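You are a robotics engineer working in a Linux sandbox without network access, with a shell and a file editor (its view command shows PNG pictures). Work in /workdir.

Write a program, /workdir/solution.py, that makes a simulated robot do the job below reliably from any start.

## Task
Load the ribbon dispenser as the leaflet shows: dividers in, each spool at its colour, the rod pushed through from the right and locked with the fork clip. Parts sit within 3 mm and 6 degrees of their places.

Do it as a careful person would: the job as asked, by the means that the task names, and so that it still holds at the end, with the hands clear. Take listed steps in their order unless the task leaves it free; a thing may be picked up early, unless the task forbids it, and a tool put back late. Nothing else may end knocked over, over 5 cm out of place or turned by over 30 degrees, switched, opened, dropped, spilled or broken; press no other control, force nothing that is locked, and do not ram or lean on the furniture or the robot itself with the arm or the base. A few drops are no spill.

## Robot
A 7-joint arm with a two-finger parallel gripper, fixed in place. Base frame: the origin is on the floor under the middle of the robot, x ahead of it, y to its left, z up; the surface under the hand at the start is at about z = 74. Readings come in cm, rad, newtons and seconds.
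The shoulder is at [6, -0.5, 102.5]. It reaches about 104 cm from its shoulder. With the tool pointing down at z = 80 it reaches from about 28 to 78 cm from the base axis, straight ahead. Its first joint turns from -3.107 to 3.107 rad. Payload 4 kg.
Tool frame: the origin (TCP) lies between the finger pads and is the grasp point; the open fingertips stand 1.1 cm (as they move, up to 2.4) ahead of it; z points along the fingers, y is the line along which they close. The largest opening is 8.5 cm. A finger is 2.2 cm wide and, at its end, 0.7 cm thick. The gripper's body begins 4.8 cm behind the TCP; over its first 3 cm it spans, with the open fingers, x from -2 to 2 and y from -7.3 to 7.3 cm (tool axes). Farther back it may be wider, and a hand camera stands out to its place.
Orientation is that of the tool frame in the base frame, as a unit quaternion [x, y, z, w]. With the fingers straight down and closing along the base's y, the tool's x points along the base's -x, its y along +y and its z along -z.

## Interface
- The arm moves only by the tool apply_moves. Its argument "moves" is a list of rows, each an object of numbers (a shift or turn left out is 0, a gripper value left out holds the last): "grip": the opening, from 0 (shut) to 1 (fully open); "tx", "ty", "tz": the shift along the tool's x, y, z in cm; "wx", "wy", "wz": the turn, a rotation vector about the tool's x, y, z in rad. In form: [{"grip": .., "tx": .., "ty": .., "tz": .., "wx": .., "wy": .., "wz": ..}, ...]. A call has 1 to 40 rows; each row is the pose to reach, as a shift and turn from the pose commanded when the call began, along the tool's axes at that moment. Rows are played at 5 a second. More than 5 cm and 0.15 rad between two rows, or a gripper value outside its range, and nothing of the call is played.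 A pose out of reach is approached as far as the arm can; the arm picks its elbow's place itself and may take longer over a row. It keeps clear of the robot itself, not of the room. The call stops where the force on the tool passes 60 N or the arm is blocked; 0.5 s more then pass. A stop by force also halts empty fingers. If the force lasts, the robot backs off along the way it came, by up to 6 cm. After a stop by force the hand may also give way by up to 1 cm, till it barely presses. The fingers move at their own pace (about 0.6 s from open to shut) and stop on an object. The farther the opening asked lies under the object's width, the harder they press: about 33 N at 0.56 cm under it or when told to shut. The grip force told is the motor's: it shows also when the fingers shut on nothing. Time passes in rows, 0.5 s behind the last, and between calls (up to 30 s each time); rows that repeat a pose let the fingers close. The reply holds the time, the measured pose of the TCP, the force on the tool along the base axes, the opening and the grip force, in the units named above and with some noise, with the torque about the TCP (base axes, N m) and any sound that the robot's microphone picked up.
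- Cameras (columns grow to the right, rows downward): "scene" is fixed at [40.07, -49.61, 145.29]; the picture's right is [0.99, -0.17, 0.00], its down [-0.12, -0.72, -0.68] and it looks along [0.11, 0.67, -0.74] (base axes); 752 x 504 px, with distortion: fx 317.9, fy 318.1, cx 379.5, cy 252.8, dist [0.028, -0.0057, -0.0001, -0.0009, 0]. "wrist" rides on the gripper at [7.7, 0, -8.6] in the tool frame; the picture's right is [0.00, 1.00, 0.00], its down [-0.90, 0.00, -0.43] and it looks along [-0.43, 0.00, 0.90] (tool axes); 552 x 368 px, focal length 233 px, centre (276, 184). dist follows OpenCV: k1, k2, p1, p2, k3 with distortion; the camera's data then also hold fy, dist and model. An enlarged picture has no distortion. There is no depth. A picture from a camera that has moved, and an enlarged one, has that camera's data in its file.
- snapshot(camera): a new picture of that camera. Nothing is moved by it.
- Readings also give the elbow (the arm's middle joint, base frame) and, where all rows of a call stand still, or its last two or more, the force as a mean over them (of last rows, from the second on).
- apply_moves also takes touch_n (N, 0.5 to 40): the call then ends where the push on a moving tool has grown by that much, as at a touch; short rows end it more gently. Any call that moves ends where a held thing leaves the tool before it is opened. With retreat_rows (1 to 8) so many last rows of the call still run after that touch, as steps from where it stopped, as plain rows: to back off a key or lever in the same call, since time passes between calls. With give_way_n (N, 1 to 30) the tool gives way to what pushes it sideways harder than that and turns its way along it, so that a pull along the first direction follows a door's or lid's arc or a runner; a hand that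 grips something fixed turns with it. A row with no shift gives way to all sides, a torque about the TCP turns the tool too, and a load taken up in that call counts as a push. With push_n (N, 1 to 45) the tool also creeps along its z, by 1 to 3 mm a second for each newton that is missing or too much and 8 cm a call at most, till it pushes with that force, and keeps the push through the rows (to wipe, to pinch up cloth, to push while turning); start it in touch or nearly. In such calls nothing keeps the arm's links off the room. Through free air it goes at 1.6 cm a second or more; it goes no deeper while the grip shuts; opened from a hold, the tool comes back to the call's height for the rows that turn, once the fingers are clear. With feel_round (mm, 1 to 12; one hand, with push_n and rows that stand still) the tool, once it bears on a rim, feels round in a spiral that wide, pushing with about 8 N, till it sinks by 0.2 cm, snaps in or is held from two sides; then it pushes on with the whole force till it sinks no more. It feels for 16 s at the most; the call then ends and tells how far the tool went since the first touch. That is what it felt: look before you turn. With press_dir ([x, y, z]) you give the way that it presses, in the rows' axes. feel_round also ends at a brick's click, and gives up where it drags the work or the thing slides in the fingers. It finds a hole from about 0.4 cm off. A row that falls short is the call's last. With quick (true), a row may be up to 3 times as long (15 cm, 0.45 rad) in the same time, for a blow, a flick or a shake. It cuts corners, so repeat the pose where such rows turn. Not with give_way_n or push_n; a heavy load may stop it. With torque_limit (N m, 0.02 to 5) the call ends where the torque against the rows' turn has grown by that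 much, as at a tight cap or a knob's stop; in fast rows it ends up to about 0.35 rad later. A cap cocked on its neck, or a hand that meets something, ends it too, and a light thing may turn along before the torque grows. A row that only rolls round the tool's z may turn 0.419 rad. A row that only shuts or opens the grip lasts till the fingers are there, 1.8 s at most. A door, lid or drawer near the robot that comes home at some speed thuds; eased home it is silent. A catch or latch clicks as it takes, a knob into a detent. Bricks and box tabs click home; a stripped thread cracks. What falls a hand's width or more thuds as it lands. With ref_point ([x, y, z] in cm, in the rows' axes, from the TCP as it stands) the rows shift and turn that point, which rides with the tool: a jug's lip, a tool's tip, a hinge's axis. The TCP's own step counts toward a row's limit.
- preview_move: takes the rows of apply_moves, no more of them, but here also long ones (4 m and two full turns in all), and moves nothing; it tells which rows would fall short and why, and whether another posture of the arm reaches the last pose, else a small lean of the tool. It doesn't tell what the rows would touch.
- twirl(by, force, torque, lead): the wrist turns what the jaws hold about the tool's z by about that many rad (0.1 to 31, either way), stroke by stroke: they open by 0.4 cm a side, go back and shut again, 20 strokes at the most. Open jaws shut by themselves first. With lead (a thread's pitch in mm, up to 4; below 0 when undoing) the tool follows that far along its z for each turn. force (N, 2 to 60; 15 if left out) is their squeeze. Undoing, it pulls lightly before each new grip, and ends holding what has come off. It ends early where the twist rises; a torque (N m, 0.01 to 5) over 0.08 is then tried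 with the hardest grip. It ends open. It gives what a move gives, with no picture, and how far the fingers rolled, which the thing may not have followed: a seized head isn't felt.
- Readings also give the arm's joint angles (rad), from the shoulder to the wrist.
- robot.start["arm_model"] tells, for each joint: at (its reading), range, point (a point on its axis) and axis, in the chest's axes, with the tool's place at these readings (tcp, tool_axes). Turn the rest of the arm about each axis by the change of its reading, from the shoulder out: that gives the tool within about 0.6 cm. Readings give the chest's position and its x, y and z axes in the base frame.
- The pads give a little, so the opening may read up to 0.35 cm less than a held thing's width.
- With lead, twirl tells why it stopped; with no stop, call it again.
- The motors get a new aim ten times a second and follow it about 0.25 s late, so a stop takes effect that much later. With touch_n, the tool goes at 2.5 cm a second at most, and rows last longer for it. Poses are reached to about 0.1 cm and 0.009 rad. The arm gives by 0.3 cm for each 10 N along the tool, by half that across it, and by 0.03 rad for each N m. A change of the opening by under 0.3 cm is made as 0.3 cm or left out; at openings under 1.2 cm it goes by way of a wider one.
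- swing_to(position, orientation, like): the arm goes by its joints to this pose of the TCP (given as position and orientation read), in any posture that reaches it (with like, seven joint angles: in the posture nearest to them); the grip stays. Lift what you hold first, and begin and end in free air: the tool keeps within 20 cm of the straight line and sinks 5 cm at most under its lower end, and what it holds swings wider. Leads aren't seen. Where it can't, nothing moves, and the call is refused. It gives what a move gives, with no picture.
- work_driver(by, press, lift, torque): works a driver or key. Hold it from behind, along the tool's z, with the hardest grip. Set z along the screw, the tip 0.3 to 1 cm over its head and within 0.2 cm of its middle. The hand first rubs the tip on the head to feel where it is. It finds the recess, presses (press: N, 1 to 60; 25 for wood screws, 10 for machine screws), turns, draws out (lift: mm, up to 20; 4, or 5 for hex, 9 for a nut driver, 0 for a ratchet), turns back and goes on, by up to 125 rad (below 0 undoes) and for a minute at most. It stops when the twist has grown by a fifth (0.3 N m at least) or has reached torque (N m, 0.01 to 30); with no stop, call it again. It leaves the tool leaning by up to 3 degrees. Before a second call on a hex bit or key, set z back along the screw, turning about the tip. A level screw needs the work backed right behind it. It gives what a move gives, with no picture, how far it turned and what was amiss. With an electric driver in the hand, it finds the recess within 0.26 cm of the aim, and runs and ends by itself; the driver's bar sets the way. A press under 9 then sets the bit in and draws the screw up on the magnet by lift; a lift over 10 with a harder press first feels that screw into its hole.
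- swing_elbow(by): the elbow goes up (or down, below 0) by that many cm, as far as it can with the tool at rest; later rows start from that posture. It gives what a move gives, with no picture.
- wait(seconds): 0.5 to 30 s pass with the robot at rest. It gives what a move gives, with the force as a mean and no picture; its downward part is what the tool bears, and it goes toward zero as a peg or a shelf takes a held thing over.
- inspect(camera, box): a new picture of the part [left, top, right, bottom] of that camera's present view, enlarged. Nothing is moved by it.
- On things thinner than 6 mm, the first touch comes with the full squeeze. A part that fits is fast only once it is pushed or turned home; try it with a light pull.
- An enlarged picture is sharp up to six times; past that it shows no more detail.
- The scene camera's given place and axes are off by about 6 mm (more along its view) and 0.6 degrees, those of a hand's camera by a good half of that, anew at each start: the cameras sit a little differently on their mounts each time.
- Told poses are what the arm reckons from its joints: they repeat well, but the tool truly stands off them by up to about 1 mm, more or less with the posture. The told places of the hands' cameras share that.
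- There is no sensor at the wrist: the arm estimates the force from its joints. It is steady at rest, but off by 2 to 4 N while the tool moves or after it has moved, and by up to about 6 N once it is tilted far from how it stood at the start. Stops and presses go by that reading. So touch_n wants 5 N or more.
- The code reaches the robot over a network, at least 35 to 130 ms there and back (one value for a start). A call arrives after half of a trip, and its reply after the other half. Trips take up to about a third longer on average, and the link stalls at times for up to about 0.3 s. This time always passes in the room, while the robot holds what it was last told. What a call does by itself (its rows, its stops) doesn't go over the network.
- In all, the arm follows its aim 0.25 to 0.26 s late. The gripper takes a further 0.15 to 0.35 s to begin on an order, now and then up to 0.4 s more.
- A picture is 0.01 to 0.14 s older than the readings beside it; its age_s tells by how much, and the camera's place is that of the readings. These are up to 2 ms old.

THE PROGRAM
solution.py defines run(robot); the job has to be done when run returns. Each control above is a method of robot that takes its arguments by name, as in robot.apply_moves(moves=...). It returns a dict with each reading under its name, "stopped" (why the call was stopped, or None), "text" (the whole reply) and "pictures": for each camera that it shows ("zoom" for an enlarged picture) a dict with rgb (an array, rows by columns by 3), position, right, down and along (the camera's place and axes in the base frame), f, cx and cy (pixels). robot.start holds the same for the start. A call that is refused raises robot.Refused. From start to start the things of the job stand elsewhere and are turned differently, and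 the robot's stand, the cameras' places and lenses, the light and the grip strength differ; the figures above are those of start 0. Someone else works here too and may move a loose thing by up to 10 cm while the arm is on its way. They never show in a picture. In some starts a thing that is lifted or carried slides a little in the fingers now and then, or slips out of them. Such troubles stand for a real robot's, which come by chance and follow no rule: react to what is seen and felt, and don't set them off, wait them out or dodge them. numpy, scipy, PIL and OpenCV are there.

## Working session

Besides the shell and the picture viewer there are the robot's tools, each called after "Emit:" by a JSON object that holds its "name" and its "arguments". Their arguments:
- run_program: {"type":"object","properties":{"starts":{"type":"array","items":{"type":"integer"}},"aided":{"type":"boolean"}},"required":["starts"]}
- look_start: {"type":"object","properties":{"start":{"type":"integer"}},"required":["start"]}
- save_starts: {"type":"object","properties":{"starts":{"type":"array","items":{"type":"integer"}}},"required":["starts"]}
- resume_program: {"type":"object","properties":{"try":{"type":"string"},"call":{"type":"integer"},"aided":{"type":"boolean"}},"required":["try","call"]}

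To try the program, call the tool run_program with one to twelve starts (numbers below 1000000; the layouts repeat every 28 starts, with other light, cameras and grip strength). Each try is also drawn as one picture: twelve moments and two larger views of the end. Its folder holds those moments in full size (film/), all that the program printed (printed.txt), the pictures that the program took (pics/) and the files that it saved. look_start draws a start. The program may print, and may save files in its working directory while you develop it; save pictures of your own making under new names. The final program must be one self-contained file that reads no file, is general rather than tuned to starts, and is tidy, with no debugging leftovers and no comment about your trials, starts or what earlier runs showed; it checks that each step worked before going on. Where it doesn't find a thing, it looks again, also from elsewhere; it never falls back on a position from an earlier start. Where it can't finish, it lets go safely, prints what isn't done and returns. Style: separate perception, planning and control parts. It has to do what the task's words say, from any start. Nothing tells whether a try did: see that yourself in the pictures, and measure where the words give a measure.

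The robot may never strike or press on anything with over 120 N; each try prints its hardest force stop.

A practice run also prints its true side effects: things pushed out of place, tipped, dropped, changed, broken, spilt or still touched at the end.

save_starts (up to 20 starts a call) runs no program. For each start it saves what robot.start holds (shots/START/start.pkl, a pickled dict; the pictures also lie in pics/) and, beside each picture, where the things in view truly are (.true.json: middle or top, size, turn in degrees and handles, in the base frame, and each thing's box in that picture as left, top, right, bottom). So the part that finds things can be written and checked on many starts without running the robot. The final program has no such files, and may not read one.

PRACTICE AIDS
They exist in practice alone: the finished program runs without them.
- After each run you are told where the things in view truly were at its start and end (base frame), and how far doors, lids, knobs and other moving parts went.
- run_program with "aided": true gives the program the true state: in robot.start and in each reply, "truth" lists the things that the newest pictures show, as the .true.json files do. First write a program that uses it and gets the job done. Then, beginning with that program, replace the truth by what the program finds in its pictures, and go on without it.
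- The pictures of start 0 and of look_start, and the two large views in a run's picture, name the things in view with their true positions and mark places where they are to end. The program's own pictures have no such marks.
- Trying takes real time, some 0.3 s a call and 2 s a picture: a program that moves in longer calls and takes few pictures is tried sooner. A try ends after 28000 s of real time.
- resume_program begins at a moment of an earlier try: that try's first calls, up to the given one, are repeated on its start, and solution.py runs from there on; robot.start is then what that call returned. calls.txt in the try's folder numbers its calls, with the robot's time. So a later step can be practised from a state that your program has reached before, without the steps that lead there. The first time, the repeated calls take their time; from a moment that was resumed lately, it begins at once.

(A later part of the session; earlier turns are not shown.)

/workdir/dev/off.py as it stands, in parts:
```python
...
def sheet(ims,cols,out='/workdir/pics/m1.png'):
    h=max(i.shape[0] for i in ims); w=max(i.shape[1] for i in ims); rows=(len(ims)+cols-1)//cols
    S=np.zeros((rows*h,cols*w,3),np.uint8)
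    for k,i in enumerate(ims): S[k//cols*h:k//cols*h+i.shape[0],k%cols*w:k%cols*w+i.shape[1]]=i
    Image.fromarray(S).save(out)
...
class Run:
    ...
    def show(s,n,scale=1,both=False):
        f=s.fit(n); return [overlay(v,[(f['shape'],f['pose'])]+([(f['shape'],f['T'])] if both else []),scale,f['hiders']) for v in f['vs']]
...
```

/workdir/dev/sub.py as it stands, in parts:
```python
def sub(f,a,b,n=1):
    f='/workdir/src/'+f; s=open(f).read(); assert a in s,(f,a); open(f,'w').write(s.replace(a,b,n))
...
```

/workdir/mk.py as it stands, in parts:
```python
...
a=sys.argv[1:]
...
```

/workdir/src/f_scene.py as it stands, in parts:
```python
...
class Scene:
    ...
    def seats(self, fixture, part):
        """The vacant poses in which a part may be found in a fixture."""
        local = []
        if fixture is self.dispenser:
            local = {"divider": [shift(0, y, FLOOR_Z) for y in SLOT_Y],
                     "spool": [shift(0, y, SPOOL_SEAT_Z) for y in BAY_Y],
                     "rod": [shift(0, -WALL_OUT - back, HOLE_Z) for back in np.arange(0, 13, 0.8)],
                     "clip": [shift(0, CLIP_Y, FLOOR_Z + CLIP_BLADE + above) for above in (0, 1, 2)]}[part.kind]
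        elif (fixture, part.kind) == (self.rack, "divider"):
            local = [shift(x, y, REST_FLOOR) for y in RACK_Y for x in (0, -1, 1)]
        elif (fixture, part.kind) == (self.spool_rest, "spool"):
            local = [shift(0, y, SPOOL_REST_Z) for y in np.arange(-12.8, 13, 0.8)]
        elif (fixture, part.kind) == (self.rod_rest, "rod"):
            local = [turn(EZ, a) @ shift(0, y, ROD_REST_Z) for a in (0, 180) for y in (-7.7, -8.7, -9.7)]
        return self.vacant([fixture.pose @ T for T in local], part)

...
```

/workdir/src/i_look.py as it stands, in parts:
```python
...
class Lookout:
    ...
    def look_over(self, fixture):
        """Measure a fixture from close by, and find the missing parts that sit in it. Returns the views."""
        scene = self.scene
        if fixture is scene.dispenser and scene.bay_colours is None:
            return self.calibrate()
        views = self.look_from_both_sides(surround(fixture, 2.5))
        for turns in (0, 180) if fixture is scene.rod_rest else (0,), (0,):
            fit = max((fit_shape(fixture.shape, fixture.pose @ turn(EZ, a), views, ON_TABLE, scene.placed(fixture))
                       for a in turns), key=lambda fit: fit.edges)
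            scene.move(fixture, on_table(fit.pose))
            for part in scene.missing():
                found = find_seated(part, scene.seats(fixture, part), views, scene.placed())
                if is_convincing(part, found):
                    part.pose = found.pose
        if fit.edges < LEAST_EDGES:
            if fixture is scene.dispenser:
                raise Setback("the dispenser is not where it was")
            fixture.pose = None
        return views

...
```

```bash
cd /workdir; python3 - <<'E'
exec(open('dev/sub.py').read())
sub('f_scene.py','for y in (-7.7, -8.7, -9.7)]','for y in (-7.2, -8, -8.7, -9.5)]')
sub('i_look.py','''        for turns in (0, 180) if fixture is scene.rod_rest else (0,), (0,):
''','''        turns = (0, 180) if fixture is scene.rod_rest else (0,)  # from afar its two ends look alike
        for _ in range(2):
''')
E
python3 mk.py final; awk 'length>120{print FILENAME": "FNR}' solution.py; python3 - <<'E'
import ast,re,collections
s=open('/workdir/solution.py').read(); t=ast.parse(s)
names=[n.name for n in ast.walk(t) if isinstance(n,(ast.FunctionDef,ast.ClassDef))]
for n in t.body:
    if isinstance(n,ast.Assign):
        names+=[x.id for tg in n.targets for x in ast.walk(tg) if isinstance(x,ast.Name)]
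    if isinstance(n,(ast.Import,ast.ImportFrom)): names+=[(a.asname or a.name) for a in n.names]
print([n for n in set(names) if len(re.findall(r'\b'+n+r'\b',s))<2])
E
python3 -m pyflakes solution.py 2>&1 | head; cat src/0_head.py; grep -n "#" solution.py | grep -v "^[0-9]*:# ---" | cut -c1-170; python3 mk.py
```

```text
['run', '__len__']
python3.13: No module named pyflakes
"""Loads a ribbon dispenser: dividers, spools by colour, the rod, and the fork clip that locks it.

Perception fits models of the things to pictures of the hand's camera, planning
chooses grasps and places among them, and control moves the arm with a light
touch and checks each step.
"""

import re
from collections import defaultdict
from dataclasses import dataclass, replace
from functools import cached_property, lru_cache
from itertools import chain, cycle, product

import cv2
import numpy as np
from numpy.linalg import inv
from scipy import ndimage
from scipy.optimize import linear_sum_assignment
from scipy.spatial.transform import Rotation
21:# Geometry: poses are 4 x 4 matrices, lengths are in cm
219:# The things of the job and the hand, as shapes
220:#
221:# Every shape has z up and y along the rod's line. The dispenser's origin is
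222:# on the table under its middle dot, and its y points from the end that takes
223:# the rod (the leaflet's right) to the end with the guide for the clip.
233:FLOOR_DOTS, FRONT_DOTS = [(0, FLOOR_Z + 0.05)], [(-4.0, 0.95), (-3.46, 2.18)]  # x and z
394:# Perception, part 1: pictures of the hand's camera and the tones in them
400:# tone: (hue from, hue to, saturation from, saturation to), under a light that shows WOOD_RGB
495:            if name == "orange":  # redder and richer than wood, which itself grows so in the shade
534:# Perception, part 2: fitting a shape's edges to pictures
700:# Perception, part 3: finding things
705:END_ON = leeway(0.4, 0.1, 0.3, 0, 0, 1.5)  # for the dispenser seen along its length
710:EDGE_ON = leeway(0.15, 0.1, 0.15, 0, 1, 0)  # for a divider held by its faces, which shows too little for more
713:LEAST_EDGES = 0.33  # the share of its outline that a fixture has to show
715:FINEST_SCALE = 36  # pixels per cm
1036:# What is known of the bench
1075:        self.last_seen = {}  # by a part's name, where such a part was lost or found loose
1204:# Planning: reach, routes, grasps and places to put things
1209:HAND_DOWN = turn(EX, 180)  # fingers down, camera on the side of +x
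1211:GRAZE, BRUSH = -0.08, -0.45  # the least room for the hand in a plan, and with a part that it already holds
1317:    tool: np.ndarray  # in the part's frame
1429:    others, hover = scene.placed(part), 0.0  # how far over the table the part hangs when the fingers touch it
1443:    dragging = max(0.35 - room, 0) if target.way[2] < 0.5 else 0  # on a level way a graze takes the thing along
1652:# Control: the arm and its fingers
1662:        self.load = None  # points of the held part, in the tool's frame
1758:# Control: looking about the bench
1761:SEARCH_FLOOR = TABLE_Z + 14  # over things that are not known yet
1802:        self.searched = defaultdict(list)  # by tone, the places looked at in vain
1803:        self.side = -1  # changes with each fresh start, so that a glare does not blind it twice
1874:        turns = (0, 180) if fixture is scene.rod_rest else (0,)  # from afar its two ends look alike
1970:# Control: the job
1974:FEEL = 7  # N, a touch that the arm tells well from its own friction
1975:LIGHT = 5  # N, the lightest touch that it tells at all
1976:OVERSHOOT = 0.8  # how far beyond a seat the hand aims, to end on a touch
2030:    # Taking a part
2067:    # Putting a part in its place
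2175:        if target.is_final and part.kind in ("rod", "clip"):  # these do not drop the rest of the way
```

Emit:
{"name": "run_program", "arguments": {"starts": [383,376,378,375,420,421,423,425,428,430,431,435]}}

```text
start 383: the program ran to its end; ended at 459 s after 282 calls; force stops 0; side effects: none; picture: runs/035_start383/film.png
truly, at the start (base frame, cm): white ribbon dispenser middle [61.8, 3.7, 76.9], turned -96.0 degrees; red ribbon spool middle [42.5, 3.4, 77.1], turned 166.0 degrees; yellow ribbon spool middle [46.3, 19.1, 77.1], turned 166.0 degrees; green ribbon spool middle [41.2, -1.8, 77.1], turned 166.0 degrees; blue ribbon spool middle [45.0, 13.9, 77.1], turned 166.0 degrees; pink ribbon spool middle [43.7, 8.6, 77.1], turned 166.0 degrees; black divider middle [73.6, 7.5, 77.3], turned -90.0 degrees; black divider middle [73.6, 3.0, 77.3], turned -90.0 degrees; black divider middle [73.6, -1.5, 77.3], turned -90.0 degrees; black divider middle [73.6, -6.0, 77.3], turned -90.0 degrees; orange fork clip middle [68.0, 20.3, 74.5], turned 170.0 degrees; spindle rod middle [58.8, -21.1, 76.5], turned 14.0 degrees; spool rest middle [43.7, 8.6, 74.6], turned -104.0 degrees
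truly, at the end (base frame, cm): white ribbon dispenser middle [61.8, 3.7, 76.9], turned -96.0 degrees; red ribbon spool middle [62.4, 9.2, 78.0], turned 174.0 degrees; yellow ribbon spool middle [62.1, 6.4, 78.0], turned 175.0 degrees; green ribbon spool middle [61.7, 3.5, 78.0], turned -6.0 degrees; blue ribbon spool middle [61.5, 0.7, 78.0], turned -5.0 degrees; pink ribbon spool middle [61.2, -2.2, 78.0], turned 173.0 degrees; black divider middle [61.4, -0.8, 78.2], turned -96.0 degrees; black divider middle [62.0, 4.9, 78.2], turned -96.0 degrees; black divider middle [62.2, 7.8, 78.2], turned -96.0 degrees; black divider middle [61.7, 2.1, 78.2], turned -96.0 degrees; orange fork clip middle [62.5, 11.4, 78.7], turned 84.0 degrees; spindle rod middle [61.8, 3.2, 78.0], turned 174.0 degrees; spool rest middle [43.7, 8.6, 74.6], turned -104.0 degrees; divider rest middle [73.6, 3.0, 74.9], turned -90.0 degrees; rod rest middle [58.6, -20.0, 75.4], turned -76.0 degrees; leaflet middle [88.2, -2.0, 87.3], turned -90.0 degrees
The dispenser is loaded and locked.

start 376: the program ran to its end; ended at 618 s after 371 calls; force stops 0; side effects: none; picture: runs/035_start376/film.png
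truly, at the start (base frame, cm): white ribbon dispenser middle [60.4, -14.4, 76.9], turned 91.0 degrees; red ribbon spool middle [48.1, -15.3, 77.1], turned 172.0 degrees; yellow ribbon spool middle [50.3, 0.8, 77.1], turned 172.0 degrees; green ribbon spool middle [47.4, -20.6, 77.1], turned 172.0 degrees; blue ribbon spool middle [49.6, -4.6, 77.1], turned 172.0 degrees; pink ribbon spool middle [48.8, -9.9, 77.1], turned 172.0 degrees; black divider middle [72.5, -8.5, 77.3], turned -86.0 degrees; black divider middle [72.8, -13.0, 77.3], turned -86.0 degrees; black divider middle [73.1, -17.5, 77.3], turned -86.0 degrees; black divider middle [73.4, -22.0, 77.3], turned -86.0 degrees; orange fork clip middle [69.2, 10.2, 74.5], turned -62.0 degrees; spindle rod middle [46.9, -36.7, 76.5], turned -27.0 degrees; spool rest middle [48.8, -9.9, 74.6], turned -98.0 degrees; blue sweet roll middle [40.8, 47.0, 77.8], turned -90.0 degrees; pink sweet roll middle [49.8, 47.0, 77.8], turned -90.0 degrees
truly, at the end (base frame, cm): white ribbon dispenser middle [60.4, -14.4, 76.9], turned 91.0 degrees; red ribbon spool middle [60.6, -19.9, 78.0], turned -179.0 degrees; yellow ribbon spool middle [60.5, -17.1, 78.0], turned 2.0 degrees; green ribbon spool middle [60.4, -14.1, 78.0], turned -179.0 degrees; blue ribbon spool middle [60.4, -11.4, 78.0], turned -179.0 degrees; pink ribbon spool middle [60.3, -8.6, 78.0], turned 2.0 degrees; black divider middle [60.2, -9.9, 78.2], turned -89.0 degrees; black divider middle [60.4, -12.7, 78.2], turned -89.0 degrees; black divider middle [60.4, -15.6, 78.2], turned -89.0 degrees; black divider middle [60.4, -18.4, 78.2], turned -89.0 degrees; orange fork clip middle [60.5, -22.1, 78.7], turned -89.0 degrees; spindle rod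 middle [60.4, -13.9, 78.0], turned -179.0 degrees; spool rest middle [48.8, -9.9, 74.6], turned -98.0 degrees; divider rest middle [72.8, -13.0, 74.9], turned -86.0 degrees; rod rest middle [47.4, -35.7, 75.4], turned -117.0 degrees; leaflet middle [88.2, -17.0, 87.3], turned -90.0 degrees
dispenser is not where it was.x3 | The dispenser is loaded and locked.

start 378: the program ran to its end; ended at 448 s after 277 calls; force stops 0; side effects: none; picture: runs/035_start378/film.png
truly, at the start (base frame, cm): white ribbon dispenser middle [63.2, -9.2, 76.9], turned -90.0 degrees; red ribbon spool middle [47.6, -10.4, 77.1], turned 161.0 degrees; yellow ribbon spool middle [52.8, 5.0, 77.1], turned 161.0 degrees; green ribbon spool middle [45.9, -15.5, 77.1], turned 161.0 degrees; blue ribbon spool middle [51.1, -0.1, 77.1], turned 161.0 degrees; pink ribbon spool middle [49.3, -5.2, 77.1], turned 161.0 degrees; black divider middle [73.5, -3.7, 77.3], turned -90.0 degrees; black divider middle [73.5, -8.2, 77.3], turned -90.0 degrees; black divider middle [73.5, -12.7, 77.3], turned -90.0 degrees; black divider middle [73.5, -17.2, 77.3], turned -90.0 degrees; orange fork clip middle [69.6, 10.3, 74.5], turned -159.0 degrees; spindle rod middle [58.5, -32.3, 76.5], turned -29.0 degrees; spool rest middle [49.3, -5.2, 74.6], turned -109.0 degrees; divider rest middle [73.5, -8.2, 74.9], turned -90.0 degrees; rod rest middle [59.1, -31.4, 75.4], turned -119.0 degrees; leaflet middle [88.2, -12.0, 87.3], turned -90.0 degrees
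truly, at the end (base frame, cm): white ribbon dispenser middle [63.2, -9.2, 76.9], turned -90.0 degrees; red ribbon spool middle [63.1, -3.8, 78.0], turned 0.0 degrees; yellow ribbon spool middle [63.3, -6.6, 78.0], turned -180.0 degrees; green ribbon spool middle [63.1, -9.4, 78.0], turned -179.0 degrees; blue ribbon spool middle [63.2, -12.3, 78.0], turned 0.0 degrees; pink ribbon spool middle [63.2, -15.2, 78.0], turned 0.0 degrees; black divider middle [63.2, -8.0, 78.2], turned -90.0 degrees; black divider middle [63.2, -10.9, 78.2], turned -90.0 degrees; black divider middle [63.2, -13.7, 78.2], turned -90.0 degrees; black divider middle [63.2, -5.1, 78.2], turned -90.0 degrees; orange fork clip middle [63.1, -1.5, 78.7], turned 90.0 degrees; spindle rod middle [63.2, -9.7, 78.0], turned 0.0 degrees; divider rest middle [73.5, -8.2, 74.9], turned -90.0 degrees; leaflet middle [88.2, -12.0, 87.3], turned -90.0 degrees; spool rest middle [49.3, -5.2, 74.6], turned -109.0 degrees; rod rest middle [59.1, -31.3, 75.4], turned -119.0 degrees
The dispenser is loaded and locked.

start 375: the program ran to its end; ended at 493 s after 295 calls; force stops 0; side effects: none; picture: runs/035_start375/film.png
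truly, at the start (base frame, cm): white ribbon dispenser middle [60.5, -10.2, 76.9], turned -88.0 degrees; red ribbon spool middle [42.8, -17.5, 77.1], turned 180.0 degrees; yellow ribbon spool middle [42.9, -1.3, 77.1], turned 180.0 degrees; green ribbon spool middle [42.8, -22.9, 77.1], turned 180.0 degrees; blue ribbon spool middle [42.9, -6.7, 77.1], turned 180.0 degrees; pink ribbon spool middle [42.8, -12.1, 77.1], turned 180.0 degrees; black divider middle [73.6, -2.5, 77.3], turned -90.0 degrees; black divider middle [73.6, -7.0, 77.3], turned -90.0 degrees; black divider middle [73.6, -11.5, 77.3], turned -90.0 degrees; black divider middle [73.6, -16.0, 77.3], turned -90.0 degrees; orange fork clip middle [62.0, 6.5, 74.5], turned -112.0 degrees; spindle rod middle [56.5, -34.8, 76.5], turned -28.0 degrees; spool rest middle [42.8, -12.1, 74.6], turned -90.0 degrees; divider rest middle [73.6, -7.0, 74.9], turned -90.0 degrees; pink sweet roll middle [49.8, 52.0, 77.8], turned -90.0 degrees
truly, at the end (base frame, cm): white ribbon dispenser middle [60.5, -10.2, 76.9], turned -88.0 degrees; red ribbon spool middle [60.3, -4.9, 78.0], turned 2.0 degrees; yellow ribbon spool middle [60.3, -7.7, 78.0], turned -178.0 degrees; green ribbon spool middle [60.5, -10.5, 78.0], turned 2.0 degrees; blue ribbon spool middle [60.5, -13.3, 78.0], turned 2.0 degrees; pink ribbon spool middle [60.7, -16.2, 78.0], turned -179.0 degrees; black divider middle [60.6, -11.9, 78.2], turned -88.0 degrees; black divider middle [60.6, -14.7, 78.2], turned -88.0 degrees; black divider middle [60.4, -6.2, 78.2], turned -88.0 degrees; black divider middle [60.5, -9.0, 78.2], turned -88.0 degrees; orange fork clip middle [60.2, -2.6, 78.7], turned -88.0 degrees; spindle rod middle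 [60.5, -10.7, 78.0], turned 2.0 degrees; spool rest middle [42.8, -12.1, 74.6], turned -90.0 degrees; divider rest middle [73.6, -7.0, 74.9], turned -90.0 degrees; leaflet middle [88.2, -12.0, 87.3], turned -90.0 degrees; rod rest middle [57.0, -33.8, 75.4], turned -119.0 degrees
The dispenser is loaded and locked.

start 420: the program ran to its end; ended at 446 s after 277 calls; force stops 0; side effects: none; picture: runs/035_start420/film.png
truly, at the start (base frame, cm): white ribbon dispenser middle [65.8, -8.4, 76.9], turned -86.0 degrees; red ribbon spool middle [51.3, 0.6, 77.1], turned 164.0 degrees; yellow ribbon spool middle [55.7, 16.1, 77.1], turned 164.0 degrees; green ribbon spool middle [49.9, -4.6, 77.1], turned 164.0 degrees; blue ribbon spool middle [54.3, 10.9, 77.1], turned 164.0 degrees; pink ribbon spool middle [52.8, 5.8, 77.1], turned 164.0 degrees; black divider middle [78.2, -1.5, 77.3], turned -92.0 degrees; black divider middle [78.0, -6.0, 77.3], turned -92.0 degrees; black divider middle [77.9, -10.5, 77.3], turned -92.0 degrees; black divider middle [77.8, -15.0, 77.3], turned -92.0 degrees; orange fork clip middle [64.7, 13.1, 74.5], turned -145.0 degrees; spindle rod middle [45.3, -20.0, 76.5], turned -32.0 degrees; spool rest middle [52.8, 5.8, 74.6], turned -106.0 degrees; rod rest middle [46.0, -19.1, 75.4], turned -122.0 degrees
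truly, at the end (base frame, cm): white ribbon dispenser middle [65.8, -8.4, 76.9], turned -87.0 degrees; red ribbon spool middle [65.5, -2.9, 78.0], turned -176.0 degrees; yellow ribbon spool middle [65.7, -5.7, 78.0], turned -177.0 degrees; green ribbon spool middle [65.8, -8.6, 78.0], turned -177.0 degrees; blue ribbon spool middle [66.0, -11.3, 78.0], turned -176.0 degrees; pink ribbon spool middle [66.1, -14.4, 78.0], turned -177.0 degrees; black divider middle [65.9, -10.0, 78.2], turned -87.0 degrees; black divider middle [65.8, -7.2, 78.2], turned -87.0 degrees; black divider middle [66.1, -12.9, 78.2], turned -87.0 degrees; black divider middle [65.6, -4.4, 78.2], turned -86.0 degrees; orange fork clip middle [65.4, -0.6, 78.7], turned 93.0 degrees; spindle rod middle [65.8, -8.9, 78.0], turned 3.0 degrees; divider rest middle [78.0, -6.0, 74.9], turned -92.0 degrees; leaflet middle [93.2, -7.0, 87.3], turned -90.0 degrees; spool rest middle [52.8, 5.7, 74.6], turned -106.0 degrees; rod rest middle [46.0, -19.1, 75.4], turned -122.0 degrees
The dispenser is loaded and locked.

start 421: the program ran to its end; ended at 656 s after 407 calls; force stops 0; side effects: none; picture: runs/035_start421/film.png
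truly, at the start (base frame, cm): white ribbon dispenser middle [61.6, -5.9, 76.9], turned -94.0 degrees; red ribbon spool middle [46.4, 1.4, 77.1], turned -169.0 degrees; yellow ribbon spool middle [43.2, 17.3, 77.1], turned -169.0 degrees; green ribbon spool middle [47.4, -3.9, 77.1], turned -169.0 degrees; blue ribbon spool middle [44.3, 12.0, 77.1], turned -169.0 degrees; pink ribbon spool middle [45.3, 6.7, 77.1], turned -169.0 degrees; black divider middle [73.6, 2.5, 77.3], turned -90.0 degrees; black divider middle [73.6, -2.0, 77.3], turned -90.0 degrees; black divider middle [73.6, -6.5, 77.3], turned -90.0 degrees; black divider middle [73.6, -11.0, 77.3], turned -90.0 degrees; orange fork clip middle [67.7, 13.4, 74.5], turned 175.0 degrees; spindle rod middle [44.5, -21.1, 76.5], turned -10.0 degrees; rod rest middle [44.7, -20.1, 75.4], turned -100.0 degrees; white shelf bar middle [49.8, -53.8, 74.8], turned -90.0 degrees; white shelf bar middle [57.3, -53.8, 74.8], turned -90.0 degrees; white shelf bar middle [64.8, -53.8, 74.8], turned -90.0 degrees
truly, at the end (base frame, cm): white ribbon dispenser middle [61.6, -5.9, 76.9], turned -94.0 degrees; red ribbon spool middle [62.1, -0.5, 78.0], turned 176.0 degrees; yellow ribbon spool middle [61.8, -3.3, 78.0], turned -4.0 degrees; green ribbon spool middle [61.7, -6.2, 78.0], turned -4.0 degrees; blue ribbon spool middle [61.5, -9.1, 78.0], turned -4.0 degrees; pink ribbon spool middle [61.2, -11.7, 78.0], turned -4.0 degrees; black divider middle [61.7, -4.7, 78.2], turned -94.0 degrees; black divider middle [61.6, -7.6, 78.2], turned -94.0 degrees; black divider middle [61.9, -1.9, 78.2], turned -94.0 degrees; black divider middle [61.3, -10.4, 78.2], turned -94.0 degrees; orange fork clip middle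 [62.2, 1.8, 78.7], turned -94.0 degrees; spindle rod middle [61.6, -6.4, 78.0], turned -4.0 degrees; spool rest middle [45.3, 6.7, 74.6], turned -79.0 degrees; divider rest middle [73.6, -2.2, 74.9], turned -90.0 degrees; leaflet middle [88.2, -7.0, 87.3], turned -90.0 degrees; rod rest middle [44.7, -20.1, 75.4], turned -100.0 degrees
divider does not sit in the fingers as it should. | divider is not where it should be. | The dispenser is loaded and locked.

start 423: the program ran to its end; ended at 505 s after 313 calls; force stops 0; side effects: none; picture: runs/035_start423/film.png
truly, at the start (base frame, cm): white ribbon dispenser middle [59.9, -4.8, 76.9], turned -86.0 degrees; red ribbon spool middle [42.1, -4.4, 77.1], turned 157.0 degrees; yellow ribbon spool middle [48.4, 10.6, 77.1], turned 157.0 degrees; green ribbon spool middle [40.1, -9.4, 77.1], turned 157.0 degrees; blue ribbon spool middle [46.3, 5.6, 77.1], turned 157.0 degrees; pink ribbon spool middle [44.2, 0.6, 77.1], turned 157.0 degrees; black divider middle [73.5, 0.7, 77.3], turned -90.0 degrees; black divider middle [73.5, -3.8, 77.3], turned -90.0 degrees; black divider middle [73.5, -8.3, 77.3], turned -90.0 degrees; black divider middle [73.6, -12.8, 77.3], turned -90.0 degrees; orange fork clip middle [67.4, 17.8, 74.5], turned 167.0 degrees; spindle rod middle [61.0, -32.5, 76.5], turned -15.0 degrees; white shelf bar middle [49.8, -53.8, 74.8], turned -90.0 degrees; white shelf bar middle [57.3, -53.8, 74.8], turned -90.0 degrees; rod rest middle [61.3, -31.4, 75.4], turned -105.0 degrees; white shelf bar middle [64.8, -53.8, 74.8], turned -90.0 degrees
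truly, at the end (base frame, cm): white ribbon dispenser middle [59.9, -4.8, 76.9], turned -86.0 degrees; red ribbon spool middle [59.6, 0.6, 78.0], turned -176.0 degrees; yellow ribbon spool middle [59.8, -2.2, 78.0], turned -176.0 degrees; green ribbon spool middle [60.0, -5.1, 78.0], turned -176.0 degrees; blue ribbon spool middle [60.1, -8.0, 78.0], turned -176.0 degrees; pink ribbon spool middle [60.3, -10.8, 78.0], turned -177.0 degrees; black divider middle [59.7, -0.8, 78.2], turned -86.0 degrees; black divider middle [59.9, -3.7, 78.2], turned -86.0 degrees; black divider middle [60.0, -6.5, 78.2], turned -86.0 degrees; black divider middle [60.2, -9.3, 78.2], turned -87.0 degrees; orange fork clip middle [59.4, 2.9, 78.7], turned 94.0 degrees; spindle rod middle [59.9, -5.3, 78.0], turned 4.0 degrees; spool rest middle [44.2, 0.6, 74.6], turned -113.0 degrees; divider rest middle [73.5, -3.8, 74.9], turned -90.0 degrees; leaflet middle [88.2, -9.3, 87.3], turned -90.0 degrees; rod rest middle [61.3, -31.4, 75.4], turned -105.0 degrees
part slipped out of the fingers. | The dispenser is loaded and locked.

start 425: the program ran to its end; ended at 515 s after 311 calls; force stops 0; side effects: none; picture: runs/035_start425/film.png
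truly, at the start (base frame, cm): white ribbon dispenser middle [61.6, -8.4, 76.9], turned -89.0 degrees; red ribbon spool middle [49.4, 4.8, 77.1], turned -164.0 degrees; yellow ribbon spool middle [44.9, 20.3, 77.1], turned -164.0 degrees; green ribbon spool middle [50.9, -0.4, 77.1], turned -164.0 degrees; blue ribbon spool middle [46.4, 15.1, 77.1], turned -164.0 degrees; pink ribbon spool middle [47.9, 10.0, 77.1], turned -164.0 degrees; black divider middle [72.9, 6.7, 77.3], turned -88.0 degrees; black divider middle [73.0, 2.2, 77.3], turned -88.0 degrees; black divider middle [73.1, -2.3, 77.3], turned -88.0 degrees; black divider middle [73.3, -6.8, 77.3], turned -88.0 degrees; orange fork clip middle [68.6, 13.9, 74.8], turned -35.0 degrees; spindle rod middle [46.9, -17.0, 76.5], turned 38.0 degrees; spool rest middle [47.9, 10.0, 74.6], turned -74.0 degrees; blue sweet roll middle [40.8, 57.0, 77.8], turned -90.0 degrees; pink sweet roll middle [49.8, 57.0, 77.8], turned -90.0 degrees
truly, at the end (base frame, cm): white ribbon dispenser middle [61.6, -8.4, 76.9], turned -89.0 degrees; red ribbon spool middle [61.6, -2.8, 78.0], turned -179.0 degrees; yellow ribbon spool middle [61.6, -5.8, 78.0], turned -179.0 degrees; green ribbon spool middle [61.5, -8.6, 78.0], turned 0.0 degrees; blue ribbon spool middle [61.6, -11.6, 78.0], turned -179.0 degrees; pink ribbon spool middle [61.6, -14.4, 78.0], turned 1.0 degrees; black divider middle [61.6, -7.2, 78.2], turned -90.0 degrees; black divider middle [61.6, -13.0, 78.2], turned -90.0 degrees; black divider middle [61.6, -10.1, 78.2], turned -89.0 degrees; black divider middle [61.6, -4.4, 78.2], turned -90.0 degrees; orange fork clip middle [61.5, -0.7, 78.7], turned -89.0 degrees; spindle rod middle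 [61.6, -8.9, 78.0], turned 1.0 degrees; divider rest middle [73.0, 2.2, 74.9], turned -88.0 degrees; leaflet middle [88.8, -5.9, 87.3], turned -91.0 degrees; spool rest middle [47.9, 10.0, 74.6], turned -74.0 degrees; rod rest middle [46.3, -16.1, 75.4], turned -52.0 degrees
part slipped out of the fingers. | The dispenser is loaded and locked.

start 428: the program ran to its end; ended at 582 s after 343 calls; force stops 0; side effects: none; picture: runs/035_start428/film.png
truly, at the start (base frame, cm): white ribbon dispenser middle [66.5, 2.3, 76.9], turned -97.0 degrees; red ribbon spool middle [44.7, 6.8, 77.1], turned 148.0 degrees; yellow ribbon spool middle [53.4, 20.5, 77.1], turned 148.0 degrees; green ribbon spool middle [41.8, 2.2, 77.1], turned 148.0 degrees; blue ribbon spool middle [50.5, 15.9, 77.1], turned 148.0 degrees; pink ribbon spool middle [47.6, 11.3, 77.1], turned 148.0 degrees; black divider middle [78.3, 8.6, 77.3], turned -86.0 degrees; black divider middle [78.6, 4.1, 77.3], turned -86.0 degrees; black divider middle [78.9, -0.4, 77.3], turned -86.0 degrees; black divider middle [79.2, -4.9, 77.3], turned -86.0 degrees; orange fork clip middle [62.6, 19.1, 74.5], turned -85.0 degrees; spindle rod middle [48.9, -12.9, 76.5], turned -30.0 degrees; rod rest middle [49.5, -11.9, 75.4], turned -120.0 degrees; white shelf bar middle [54.8, -43.8, 74.8], turned -90.0 degrees; white shelf bar middle [62.3, -43.8, 74.8], turned -90.0 degrees; white shelf bar middle [69.8, -43.8, 74.8], turned -90.0 degrees
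truly, at the end (base frame, cm): white ribbon dispenser middle [66.5, 2.3, 76.9], turned -97.0 degrees; red ribbon spool middle [67.3, 7.6, 78.0], turned -7.0 degrees; yellow ribbon spool middle [66.9, 5.0, 78.0], turned 173.0 degrees; green ribbon spool middle [66.5, 2.1, 78.0], turned -7.0 degrees; blue ribbon spool middle [66.2, -0.8, 78.0], turned 173.0 degrees; pink ribbon spool middle [65.8, -3.6, 78.0], turned 173.0 degrees; black divider middle [67.1, 6.3, 78.2], turned -97.0 degrees; black divider middle [66.7, 3.4, 78.2], turned -97.0 degrees; black divider middle [66.4, 0.6, 78.2], turned -97.0 degrees; black divider middle [66.0, -2.2, 78.2], turned -97.0 degrees; orange fork clip middle [67.5, 10.0, 78.7], turned 83.0 degrees; spindle rod middle [66.5, 1.8, 78.0], turned -7.0 degrees; spool rest middle [47.6, 11.3, 74.6], turned -122.0 degrees; divider rest middle [78.6, 4.0, 74.9], turned -86.0 degrees; rod rest middle [49.5, -11.9, 75.4], turned -120.0 degrees; leaflet middle [94.1, -4.9, 87.3], turned -90.0 degrees
The dispenser is loaded and locked.

start 430: the program ran to its end; ended at 610 s after 366 calls; force stops 0; side effects: none; picture: runs/035_start430/film.png
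truly, at the start (base frame, cm): white ribbon dispenser middle [60.9, -8.4, 76.9], turned -91.0 degrees; red ribbon spool middle [48.4, -4.8, 77.1], turned 175.0 degrees; yellow ribbon spool middle [49.9, 11.3, 77.1], turned 175.0 degrees; green ribbon spool middle [47.9, -10.2, 77.1], turned 175.0 degrees; blue ribbon spool middle [49.4, 5.9, 77.1], turned 175.0 degrees; pink ribbon spool middle [48.9, 0.5, 77.1], turned 175.0 degrees; black divider middle [71.7, -4.9, 77.3], turned -92.0 degrees; black divider middle [71.5, -9.4, 77.3], turned -92.0 degrees; black divider middle [71.3, -13.9, 77.3], turned -92.0 degrees; black divider middle [71.1, -18.4, 77.3], turned -92.0 degrees; orange fork clip middle [65.2, 14.9, 74.5], turned -8.0 degrees; spindle rod middle [44.5, -24.7, 76.5], turned 26.0 degrees; rod rest middle [44.0, -23.7, 75.4], turned -64.0 degrees; white shelf bar middle [49.8, -53.8, 74.8], turned -90.0 degrees; white shelf bar middle [57.3, -53.8, 74.8], turned -90.0 degrees
truly, at the end (base frame, cm): white ribbon dispenser middle [60.9, -8.4, 76.9], turned -91.0 degrees; red ribbon spool middle [61.0, -3.0, 78.0], turned 178.0 degrees; yellow ribbon spool middle [60.9, -5.7, 78.0], turned -2.0 degrees; green ribbon spool middle [60.9, -8.6, 78.0], turned 178.0 degrees; blue ribbon spool middle [60.7, -11.6, 78.0], turned 179.0 degrees; pink ribbon spool middle [60.7, -14.5, 78.0], turned -2.0 degrees; black divider middle [60.9, -4.4, 78.2], turned -92.0 degrees; black divider middle [60.9, -7.3, 78.2], turned -91.0 degrees; black divider middle [60.8, -10.1, 78.2], turned -91.0 degrees; black divider middle [60.8, -12.9, 78.2], turned -92.0 degrees; orange fork clip middle [61.1, -0.7, 78.7], turned -91.0 degrees; spindle rod middle [60.9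, -8.9, 78.0], turned -1.0 degrees; spool rest middle [48.9, 0.5, 74.6], turned -95.0 degrees; divider rest middle [71.5, -9.4, 74.9], turned -92.0 degrees; leaflet middle [88.7, -6.6, 87.3], turned -89.0 degrees; rod rest middle [44.0, -23.7, 75.4], turned -64.0 degrees
part slipped out of the fingers. | clip is not where it should be. | The dispenser is loaded and locked.

start 431: the program ran to its end; ended at 564 s after 339 calls; force stops 0; side effects: none; picture: runs/035_start431/film.png
truly, at the start (base frame, cm): white ribbon dispenser middle [60.5, -10.2, 76.9], turned -88.0 degrees; red ribbon spool middle [42.8, -17.5, 77.1], turned 180.0 degrees; yellow ribbon spool middle [42.9, -1.3, 77.1], turned 180.0 degrees; green ribbon spool middle [42.8, -22.9, 77.1], turned 180.0 degrees; blue ribbon spool middle [42.9, -6.7, 77.1], turned 180.0 degrees; pink ribbon spool middle [42.8, -12.1, 77.1], turned 180.0 degrees; black divider middle [73.6, -2.5, 77.3], turned -90.0 degrees; black divider middle [73.6, -7.0, 77.3], turned -90.0 degrees; black divider middle [73.6, -11.5, 77.3], turned -90.0 degrees; black divider middle [73.6, -16.0, 77.3], turned -90.0 degrees; orange fork clip middle [62.0, 6.5, 74.5], turned -112.0 degrees; spindle rod middle [56.5, -34.8, 76.5], turned -28.0 degrees; blue sweet roll middle [40.8, 52.0, 77.8], turned -90.0 degrees; pink sweet roll middle [49.8, 52.0, 77.8], turned -90.0 degrees; yellow sweet roll middle [40.8, 58.0, 77.8], turned -90.0 degrees
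truly, at the end (base frame, cm): white ribbon dispenser middle [60.5, -10.2, 76.9], turned -88.0 degrees; red ribbon spool middle [60.3, -4.8, 78.0], turned 2.0 degrees; yellow ribbon spool middle [60.4, -7.6, 78.0], turned 2.0 degrees; green ribbon spool middle [60.5, -10.5, 78.0], turned 2.0 degrees; blue ribbon spool middle [60.6, -13.3, 78.0], turned 2.0 degrees; pink ribbon spool middle [60.7, -16.1, 78.0], turned 1.0 degrees; black divider middle [60.3, -6.2, 78.2], turned -88.0 degrees; black divider middle [60.4, -9.0, 78.2], turned -88.0 degrees; black divider middle [60.5, -11.9, 78.2], turned -88.0 degrees; black divider middle [60.6, -14.7, 78.2], turned -88.0 degrees; orange fork clip middle [60.2, -2.5, 78.7], turned 92.0 degrees; spindle rod middle [60.5, -10.7, 78.0], turned 2.0 degrees; spool rest middle [42.8, -12.1, 74.6], turned -90.0 degrees; divider rest middle [73.6, -7.0, 74.9], turned -90.0 degrees; rod rest middle [57.0, -33.8, 75.4], turned -118.0 degrees; leaflet middle [88.2, -12.0, 87.3], turned -90.0 degrees
part slipped out of the fingers. | The dispenser is loaded and locked.

start 435: the program ran to its end; ended at 574 s after 331 calls; force stops 0; side effects: none; picture: runs/035_start435/film.png
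truly, at the start (base frame, cm): white ribbon dispenser middle [60.1, 4.6, 76.9], turned -85.0 degrees; red ribbon spool middle [43.6, 5.3, 77.1], turned 173.0 degrees; yellow ribbon spool middle [45.5, 21.3, 77.1], turned 173.0 degrees; green ribbon spool middle [43.0, -0.1, 77.1], turned 173.0 degrees; blue ribbon spool middle [44.8, 16.0, 77.1], turned 173.0 degrees; pink ribbon spool middle [44.2, 10.6, 77.1], turned 173.0 degrees; black divider middle [71.1, 10.3, 77.3], turned -90.0 degrees; black divider middle [71.1, 5.8, 77.3], turned -90.0 degrees; black divider middle [71.1, 1.3, 77.3], turned -90.0 degrees; black divider middle [71.1, -3.2, 77.3], turned -90.0 degrees; orange fork clip middle [57.7, 20.3, 74.5], turned -23.0 degrees; spindle rod middle [52.4, -21.1, 76.5], turned -14.0 degrees; spool rest middle [44.2, 10.6, 74.6], turned -97.0 degrees; blue sweet roll middle [40.8, 67.0, 77.8], turned -90.0 degrees
truly, at the end (base frame, cm): white ribbon dispenser middle [60.1, 4.6, 76.9], turned -85.0 degrees; red ribbon spool middle [59.7, 10.2, 78.0], turned 6.0 degrees; yellow ribbon spool middle [60.0, 7.4, 78.0], turned 5.0 degrees; green ribbon spool middle [60.2, 4.6, 78.0], turned -174.0 degrees; blue ribbon spool middle [60.5, 1.5, 78.0], turned 5.0 degrees; pink ribbon spool middle [60.8, -1.3, 78.0], turned -175.0 degrees; black divider middle [60.1, 5.9, 78.2], turned -85.0 degrees; black divider middle [59.8, 8.7, 78.2], turned -85.0 degrees; black divider middle [60.4, 3.0, 78.2], turned -84.0 degrees; black divider middle [60.6, 0.2, 78.2], turned -84.0 degrees; orange fork clip middle [59.4, 12.4, 78.7], turned -84.0 degrees; spindle rod middle [60.2, 4.2, 78.0], turned 5.0 degrees; divider rest middle [71.1, 5.8, 74.9], turned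 -90.0 degrees; spool rest middle [44.2, 10.6, 74.6], turned -97.0 degrees; leaflet middle [88.2, 3.0, 87.3], turned -90.0 degrees; rod rest middle [52.7, -20.0, 75.4], turned -104.0 degrees
fingers missed the clip. | The dispenser is loaded and locked.
```

```bash
cd /workdir; grep -n -B7 -A1 "SETBACK" runs/035_start376/log.txt | cut -c1-120; grep -h "measure_fixture dispenser" runs/035_start376/log.txt | tail -6 | cut -c1-120
```

```text
211-   plan w2.9 o4.4 c1.2 tool [70.56 7.47 76.79  lean 26 cost 5.5 cpu 0.2
212-   fit#283 measure clip [92, 93, 94] d [-0.00 0.01 -0.03 | 0.0 -0.0 -0.1] e0.68 t1.00 s1.00
213-   fit#284 measure clip [94] d [0.01 -0.09 -0.10 | -0.0 -0.0 -0.0] e0.72 t1.00 s1.00
214-   fit#286 measure_held clip [95] d [-0.02 0.03 0.11 | 0.2 0.7 0.4] e0.71 t1.00 s1.00
215-put @267 t434 clip
216-   fit#287 measure_held clip [96, 97] d [0.06 0.01 0.07 | -0.0 -0.9 0.1] e0.70 t0.96 s0.99
217-   fit#288 measure_fixture dispenser [96, 97] d [-0.09 -0.05 0.03 | 0.0 0.0 -0.2] e0.17 t0.47 s0.05
218:SETBACK @271 the dispenser is not where it was
219-take_stock @271 t440 
--
230-   fit#359 <genexpr> rod_rest [106, 107] d [-0.13 -0.02 -0.03 | 0.0 0.0 -1.2] e0.39 t0.96 s1.00
231-   fit#360 <genexpr> rod_rest [106, 107] d [0.14 0.35 -0.02 | 0.0 0.0 -1.1] e0.59 t0.99 s1.00
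232-   fit#361 <genexpr> rod_rest [106, 107] d [-0.00 0.00 -0.02 | 0.0 0.0 0.0] e0.59 t0.98 s1.00
233-   fit#362 <genexpr> rod_rest [106, 107] d [-0.01 0.33 -0.03 | 0.0 0.0 -0.1] e0.38 t0.95 s1.00
234-put @291 t475 clip
235-   fit#363 measure_held clip [108, 109] d [-0.00 0.00 0.00 | 0.1 0.0 -0.0] e0.76 t0.98 s0.99
236-   fit#364 measure_fixture dispenser [108, 109] d [-0.07 -0.03 -0.01 | 0.0 0.0 -0.3] e0.22 t0.50 s0.04
237:SETBACK @295 the dispenser is not where it was
238-take_stock @295 t480 
--
249-   fit#412 <genexpr> rod_rest [118, 119] d [0.21 0.26 -0.04 | 0.0 0.0 -0.4] e0.61 t0.99 s1.00
250-   fit#413 <genexpr> rod_rest [118, 119] d [-0.23 0.06 -0.04 | 0.0 0.0 -0.3] e0.40 t0.95 s1.00
251-   fit#414 <genexpr> rod_rest [118, 119] d [0.00 -0.00 -0.04 | 0.0 0.0 -0.0] e0.62 t0.99 s1.00
252-   fit#415 <genexpr> rod_rest [118, 119] d [-0.01 -0.00 -0.03 | 0.0 0.0 0.1] e0.38 t0.94 s1.00
253-put @315 t513 clip
254-   fit#416 measure_held clip [120, 121] d [0.00 0.00 -0.01 | 0.1 -0.0 -0.0] e0.76 t0.97 s1.00
255-   fit#417 measure_fixture dispenser [120, 121] d [-0.07 -0.02 -0.01 | 0.0 0.0 -0.0] e0.27 t0.56 s0.04
256:SETBACK @319 the dispenser is not where it was
257-take_stock @319 t518 
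   fit#277 measure_fixture dispenser [90, 91] d [0.01 -0.01 -0.08 | 0.0 0.0 -0.0] e0.84 t0.84 s0.47
   fit#288 measure_fixture dispenser [96, 97] d [-0.09 -0.05 0.03 | 0.0 0.0 -0.2] e0.17 t0.47 s0.05
   fit#364 measure_fixture dispenser [108, 109] d [-0.07 -0.03 -0.01 | 0.0 0.0 -0.3] e0.22 t0.50 s0.04
   fit#417 measure_fixture dispenser [120, 121] d [-0.07 -0.02 -0.01 | 0.0 0.0 -0.0] e0.27 t0.56 s0.04
   fit#510 measure_fixture dispenser [137, 138] d [-0.09 0.10 0.11 | 0.0 0.0 -0.0] e0.72 t0.53 s0.09
   fit#511 measure_fixture dispenser [139] d [0.04 -0.06 0.01 | 0.0 0.0 -0.2] e0.82 t0.77 s0.15
```

```bash
cd /workdir; sed -n 258,300p runs/035_start376/log.txt | grep -v "genexpr\|find_fixture" | cut -c1-120; python3 -c "
exec(open('dev/off.py').read())
R=Run('035_start376')
sheet(R.show(288)+R.show(417)+R.show(510),2)
" && echo ok; for f in runs/03[025]*/log.txt; do grep -A3 "put @.* clip" $f | grep "measure_fixture" | sed 's/.* e0/e0/' | awk '{printf "%s/%s ",$1,$3}'; done
```

```text
put @339 t552 clip
   glide @342 touch off [-0.07  0.02  0.8 ] F [1.6, -0.6, -0.4] 
let_go @342 t566 lean 25 left [0.04 0.08 -0.05 | 0.0 0.2 0.1]
   fit#499 measure clip [132] d [-0.01 0.14 -0.18 | 0.2 0.2 1.7] e0.62 t0.98 s1.00
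   fit#500 measure clip [132] d [0.00 -0.00 0.00 | 0.0 -0.0 -0.0] e0.62 t0.98 s1.00
pick @346 t571 clip
   fit#502 measure clip [133, 134] d [0.01 0.02 0.13 | -0.4 -0.3 0.8] e0.59 t1.00 s1.00
   fit#503 measure clip [134] d [0.01 0.03 0.00 | -0.0 -0.0 0.0] e0.63 t1.00 s1.00
   plan w2.9 o4.4 c0.5 tool [54.34 13.26 76.68 lean 40 cost 3.8 cpu 0.4
   fit#505 measure clip [133, 134, 135] d [0.00 -0.00 0.00 | -0.0 -0.0 -0.1] e0.59 t0.99 s1.00
   fit#506 measure clip [135] d [-0.01 0.02 -0.04 | -0.0 -0.0 -0.0] e0.65 t0.98 s1.00
   fit#508 measure_held clip [136] d [-0.30 0.00 0.29 | 0.5 -0.5 0.5] e0.76 t0.98 s1.00
put @357 t591 clip
   fit#509 measure_held clip [137, 138] d [-0.10 0.01 0.21 | 0.1 -1.1 -0.1] e0.68 t0.90 s1.00
   fit#510 measure_fixture dispenser [137, 138] d [-0.09 0.10 0.11 | 0.0 0.0 -0.0] e0.72 t0.53 s0.09
   glide @364 touch off [ 0.13 -0.61 -0.1 ] F [1.5, -1.3, -0.6] 
let_go @365 t611 lean 45 left [0.08 0.25 -0.46 | 7.8 0.0 0.0]
   fit#511 measure_fixture dispenser [139] d [0.04 -0.06 0.01 | 0.0 0.0 -0.2] e0.82 t0.77 s0.15
   fit#512 measure clip [139] d [0.02 0.03 -0.15 | -0.6 0.2 0.3] e0.51 t0.91 s0.55
   fit#513 measure clip [139] d [-0.02 0.04 -0.06 | 0.0 -0.0 -0.0] e0.53 t0.92 s0.55
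finish @369 t615 
cpu 94 calls 371 pics 140
ok
e0.71/s0.10 e0.77/s0.11 e0.75/s0.37 e0.82/s0.07 e0.72/s0.37 e0.38/s0.04 e0.35/s0.04 e0.72/s0.05 e0.80/s0.34 e0.75/s0.35 e0.74/s0.10 e0.82/s0.12 e0.72/s0.10 e0.75/s0.33 e0.79/s0.07 e0.75/s0.06 e0.55/s0.06 e0.79/s0.07 e0.73/s0.05 e0.70/s0.07 e0.68/s0.07 e0.80/s0.12 e0.76/s0.36 e0.72/s0.37 e0.83/s0.36 e0.17/s0.05 e0.22/s0.04 e0.27/s0.04 e0.72/s0.09 e0.79/s0.08 e0.72/s0.10 e0.80/s0.06 e0.75/s0.37 e0.75/s0.07 e0.78/s0.25 e0.81/s0.07 e0.75/s0.06 e0.80/s0.10 e0.77/s0.10 e0.82/s0.33 e0.79/s0.07 e0.74/s0.06 e0.74/s0.36 
```

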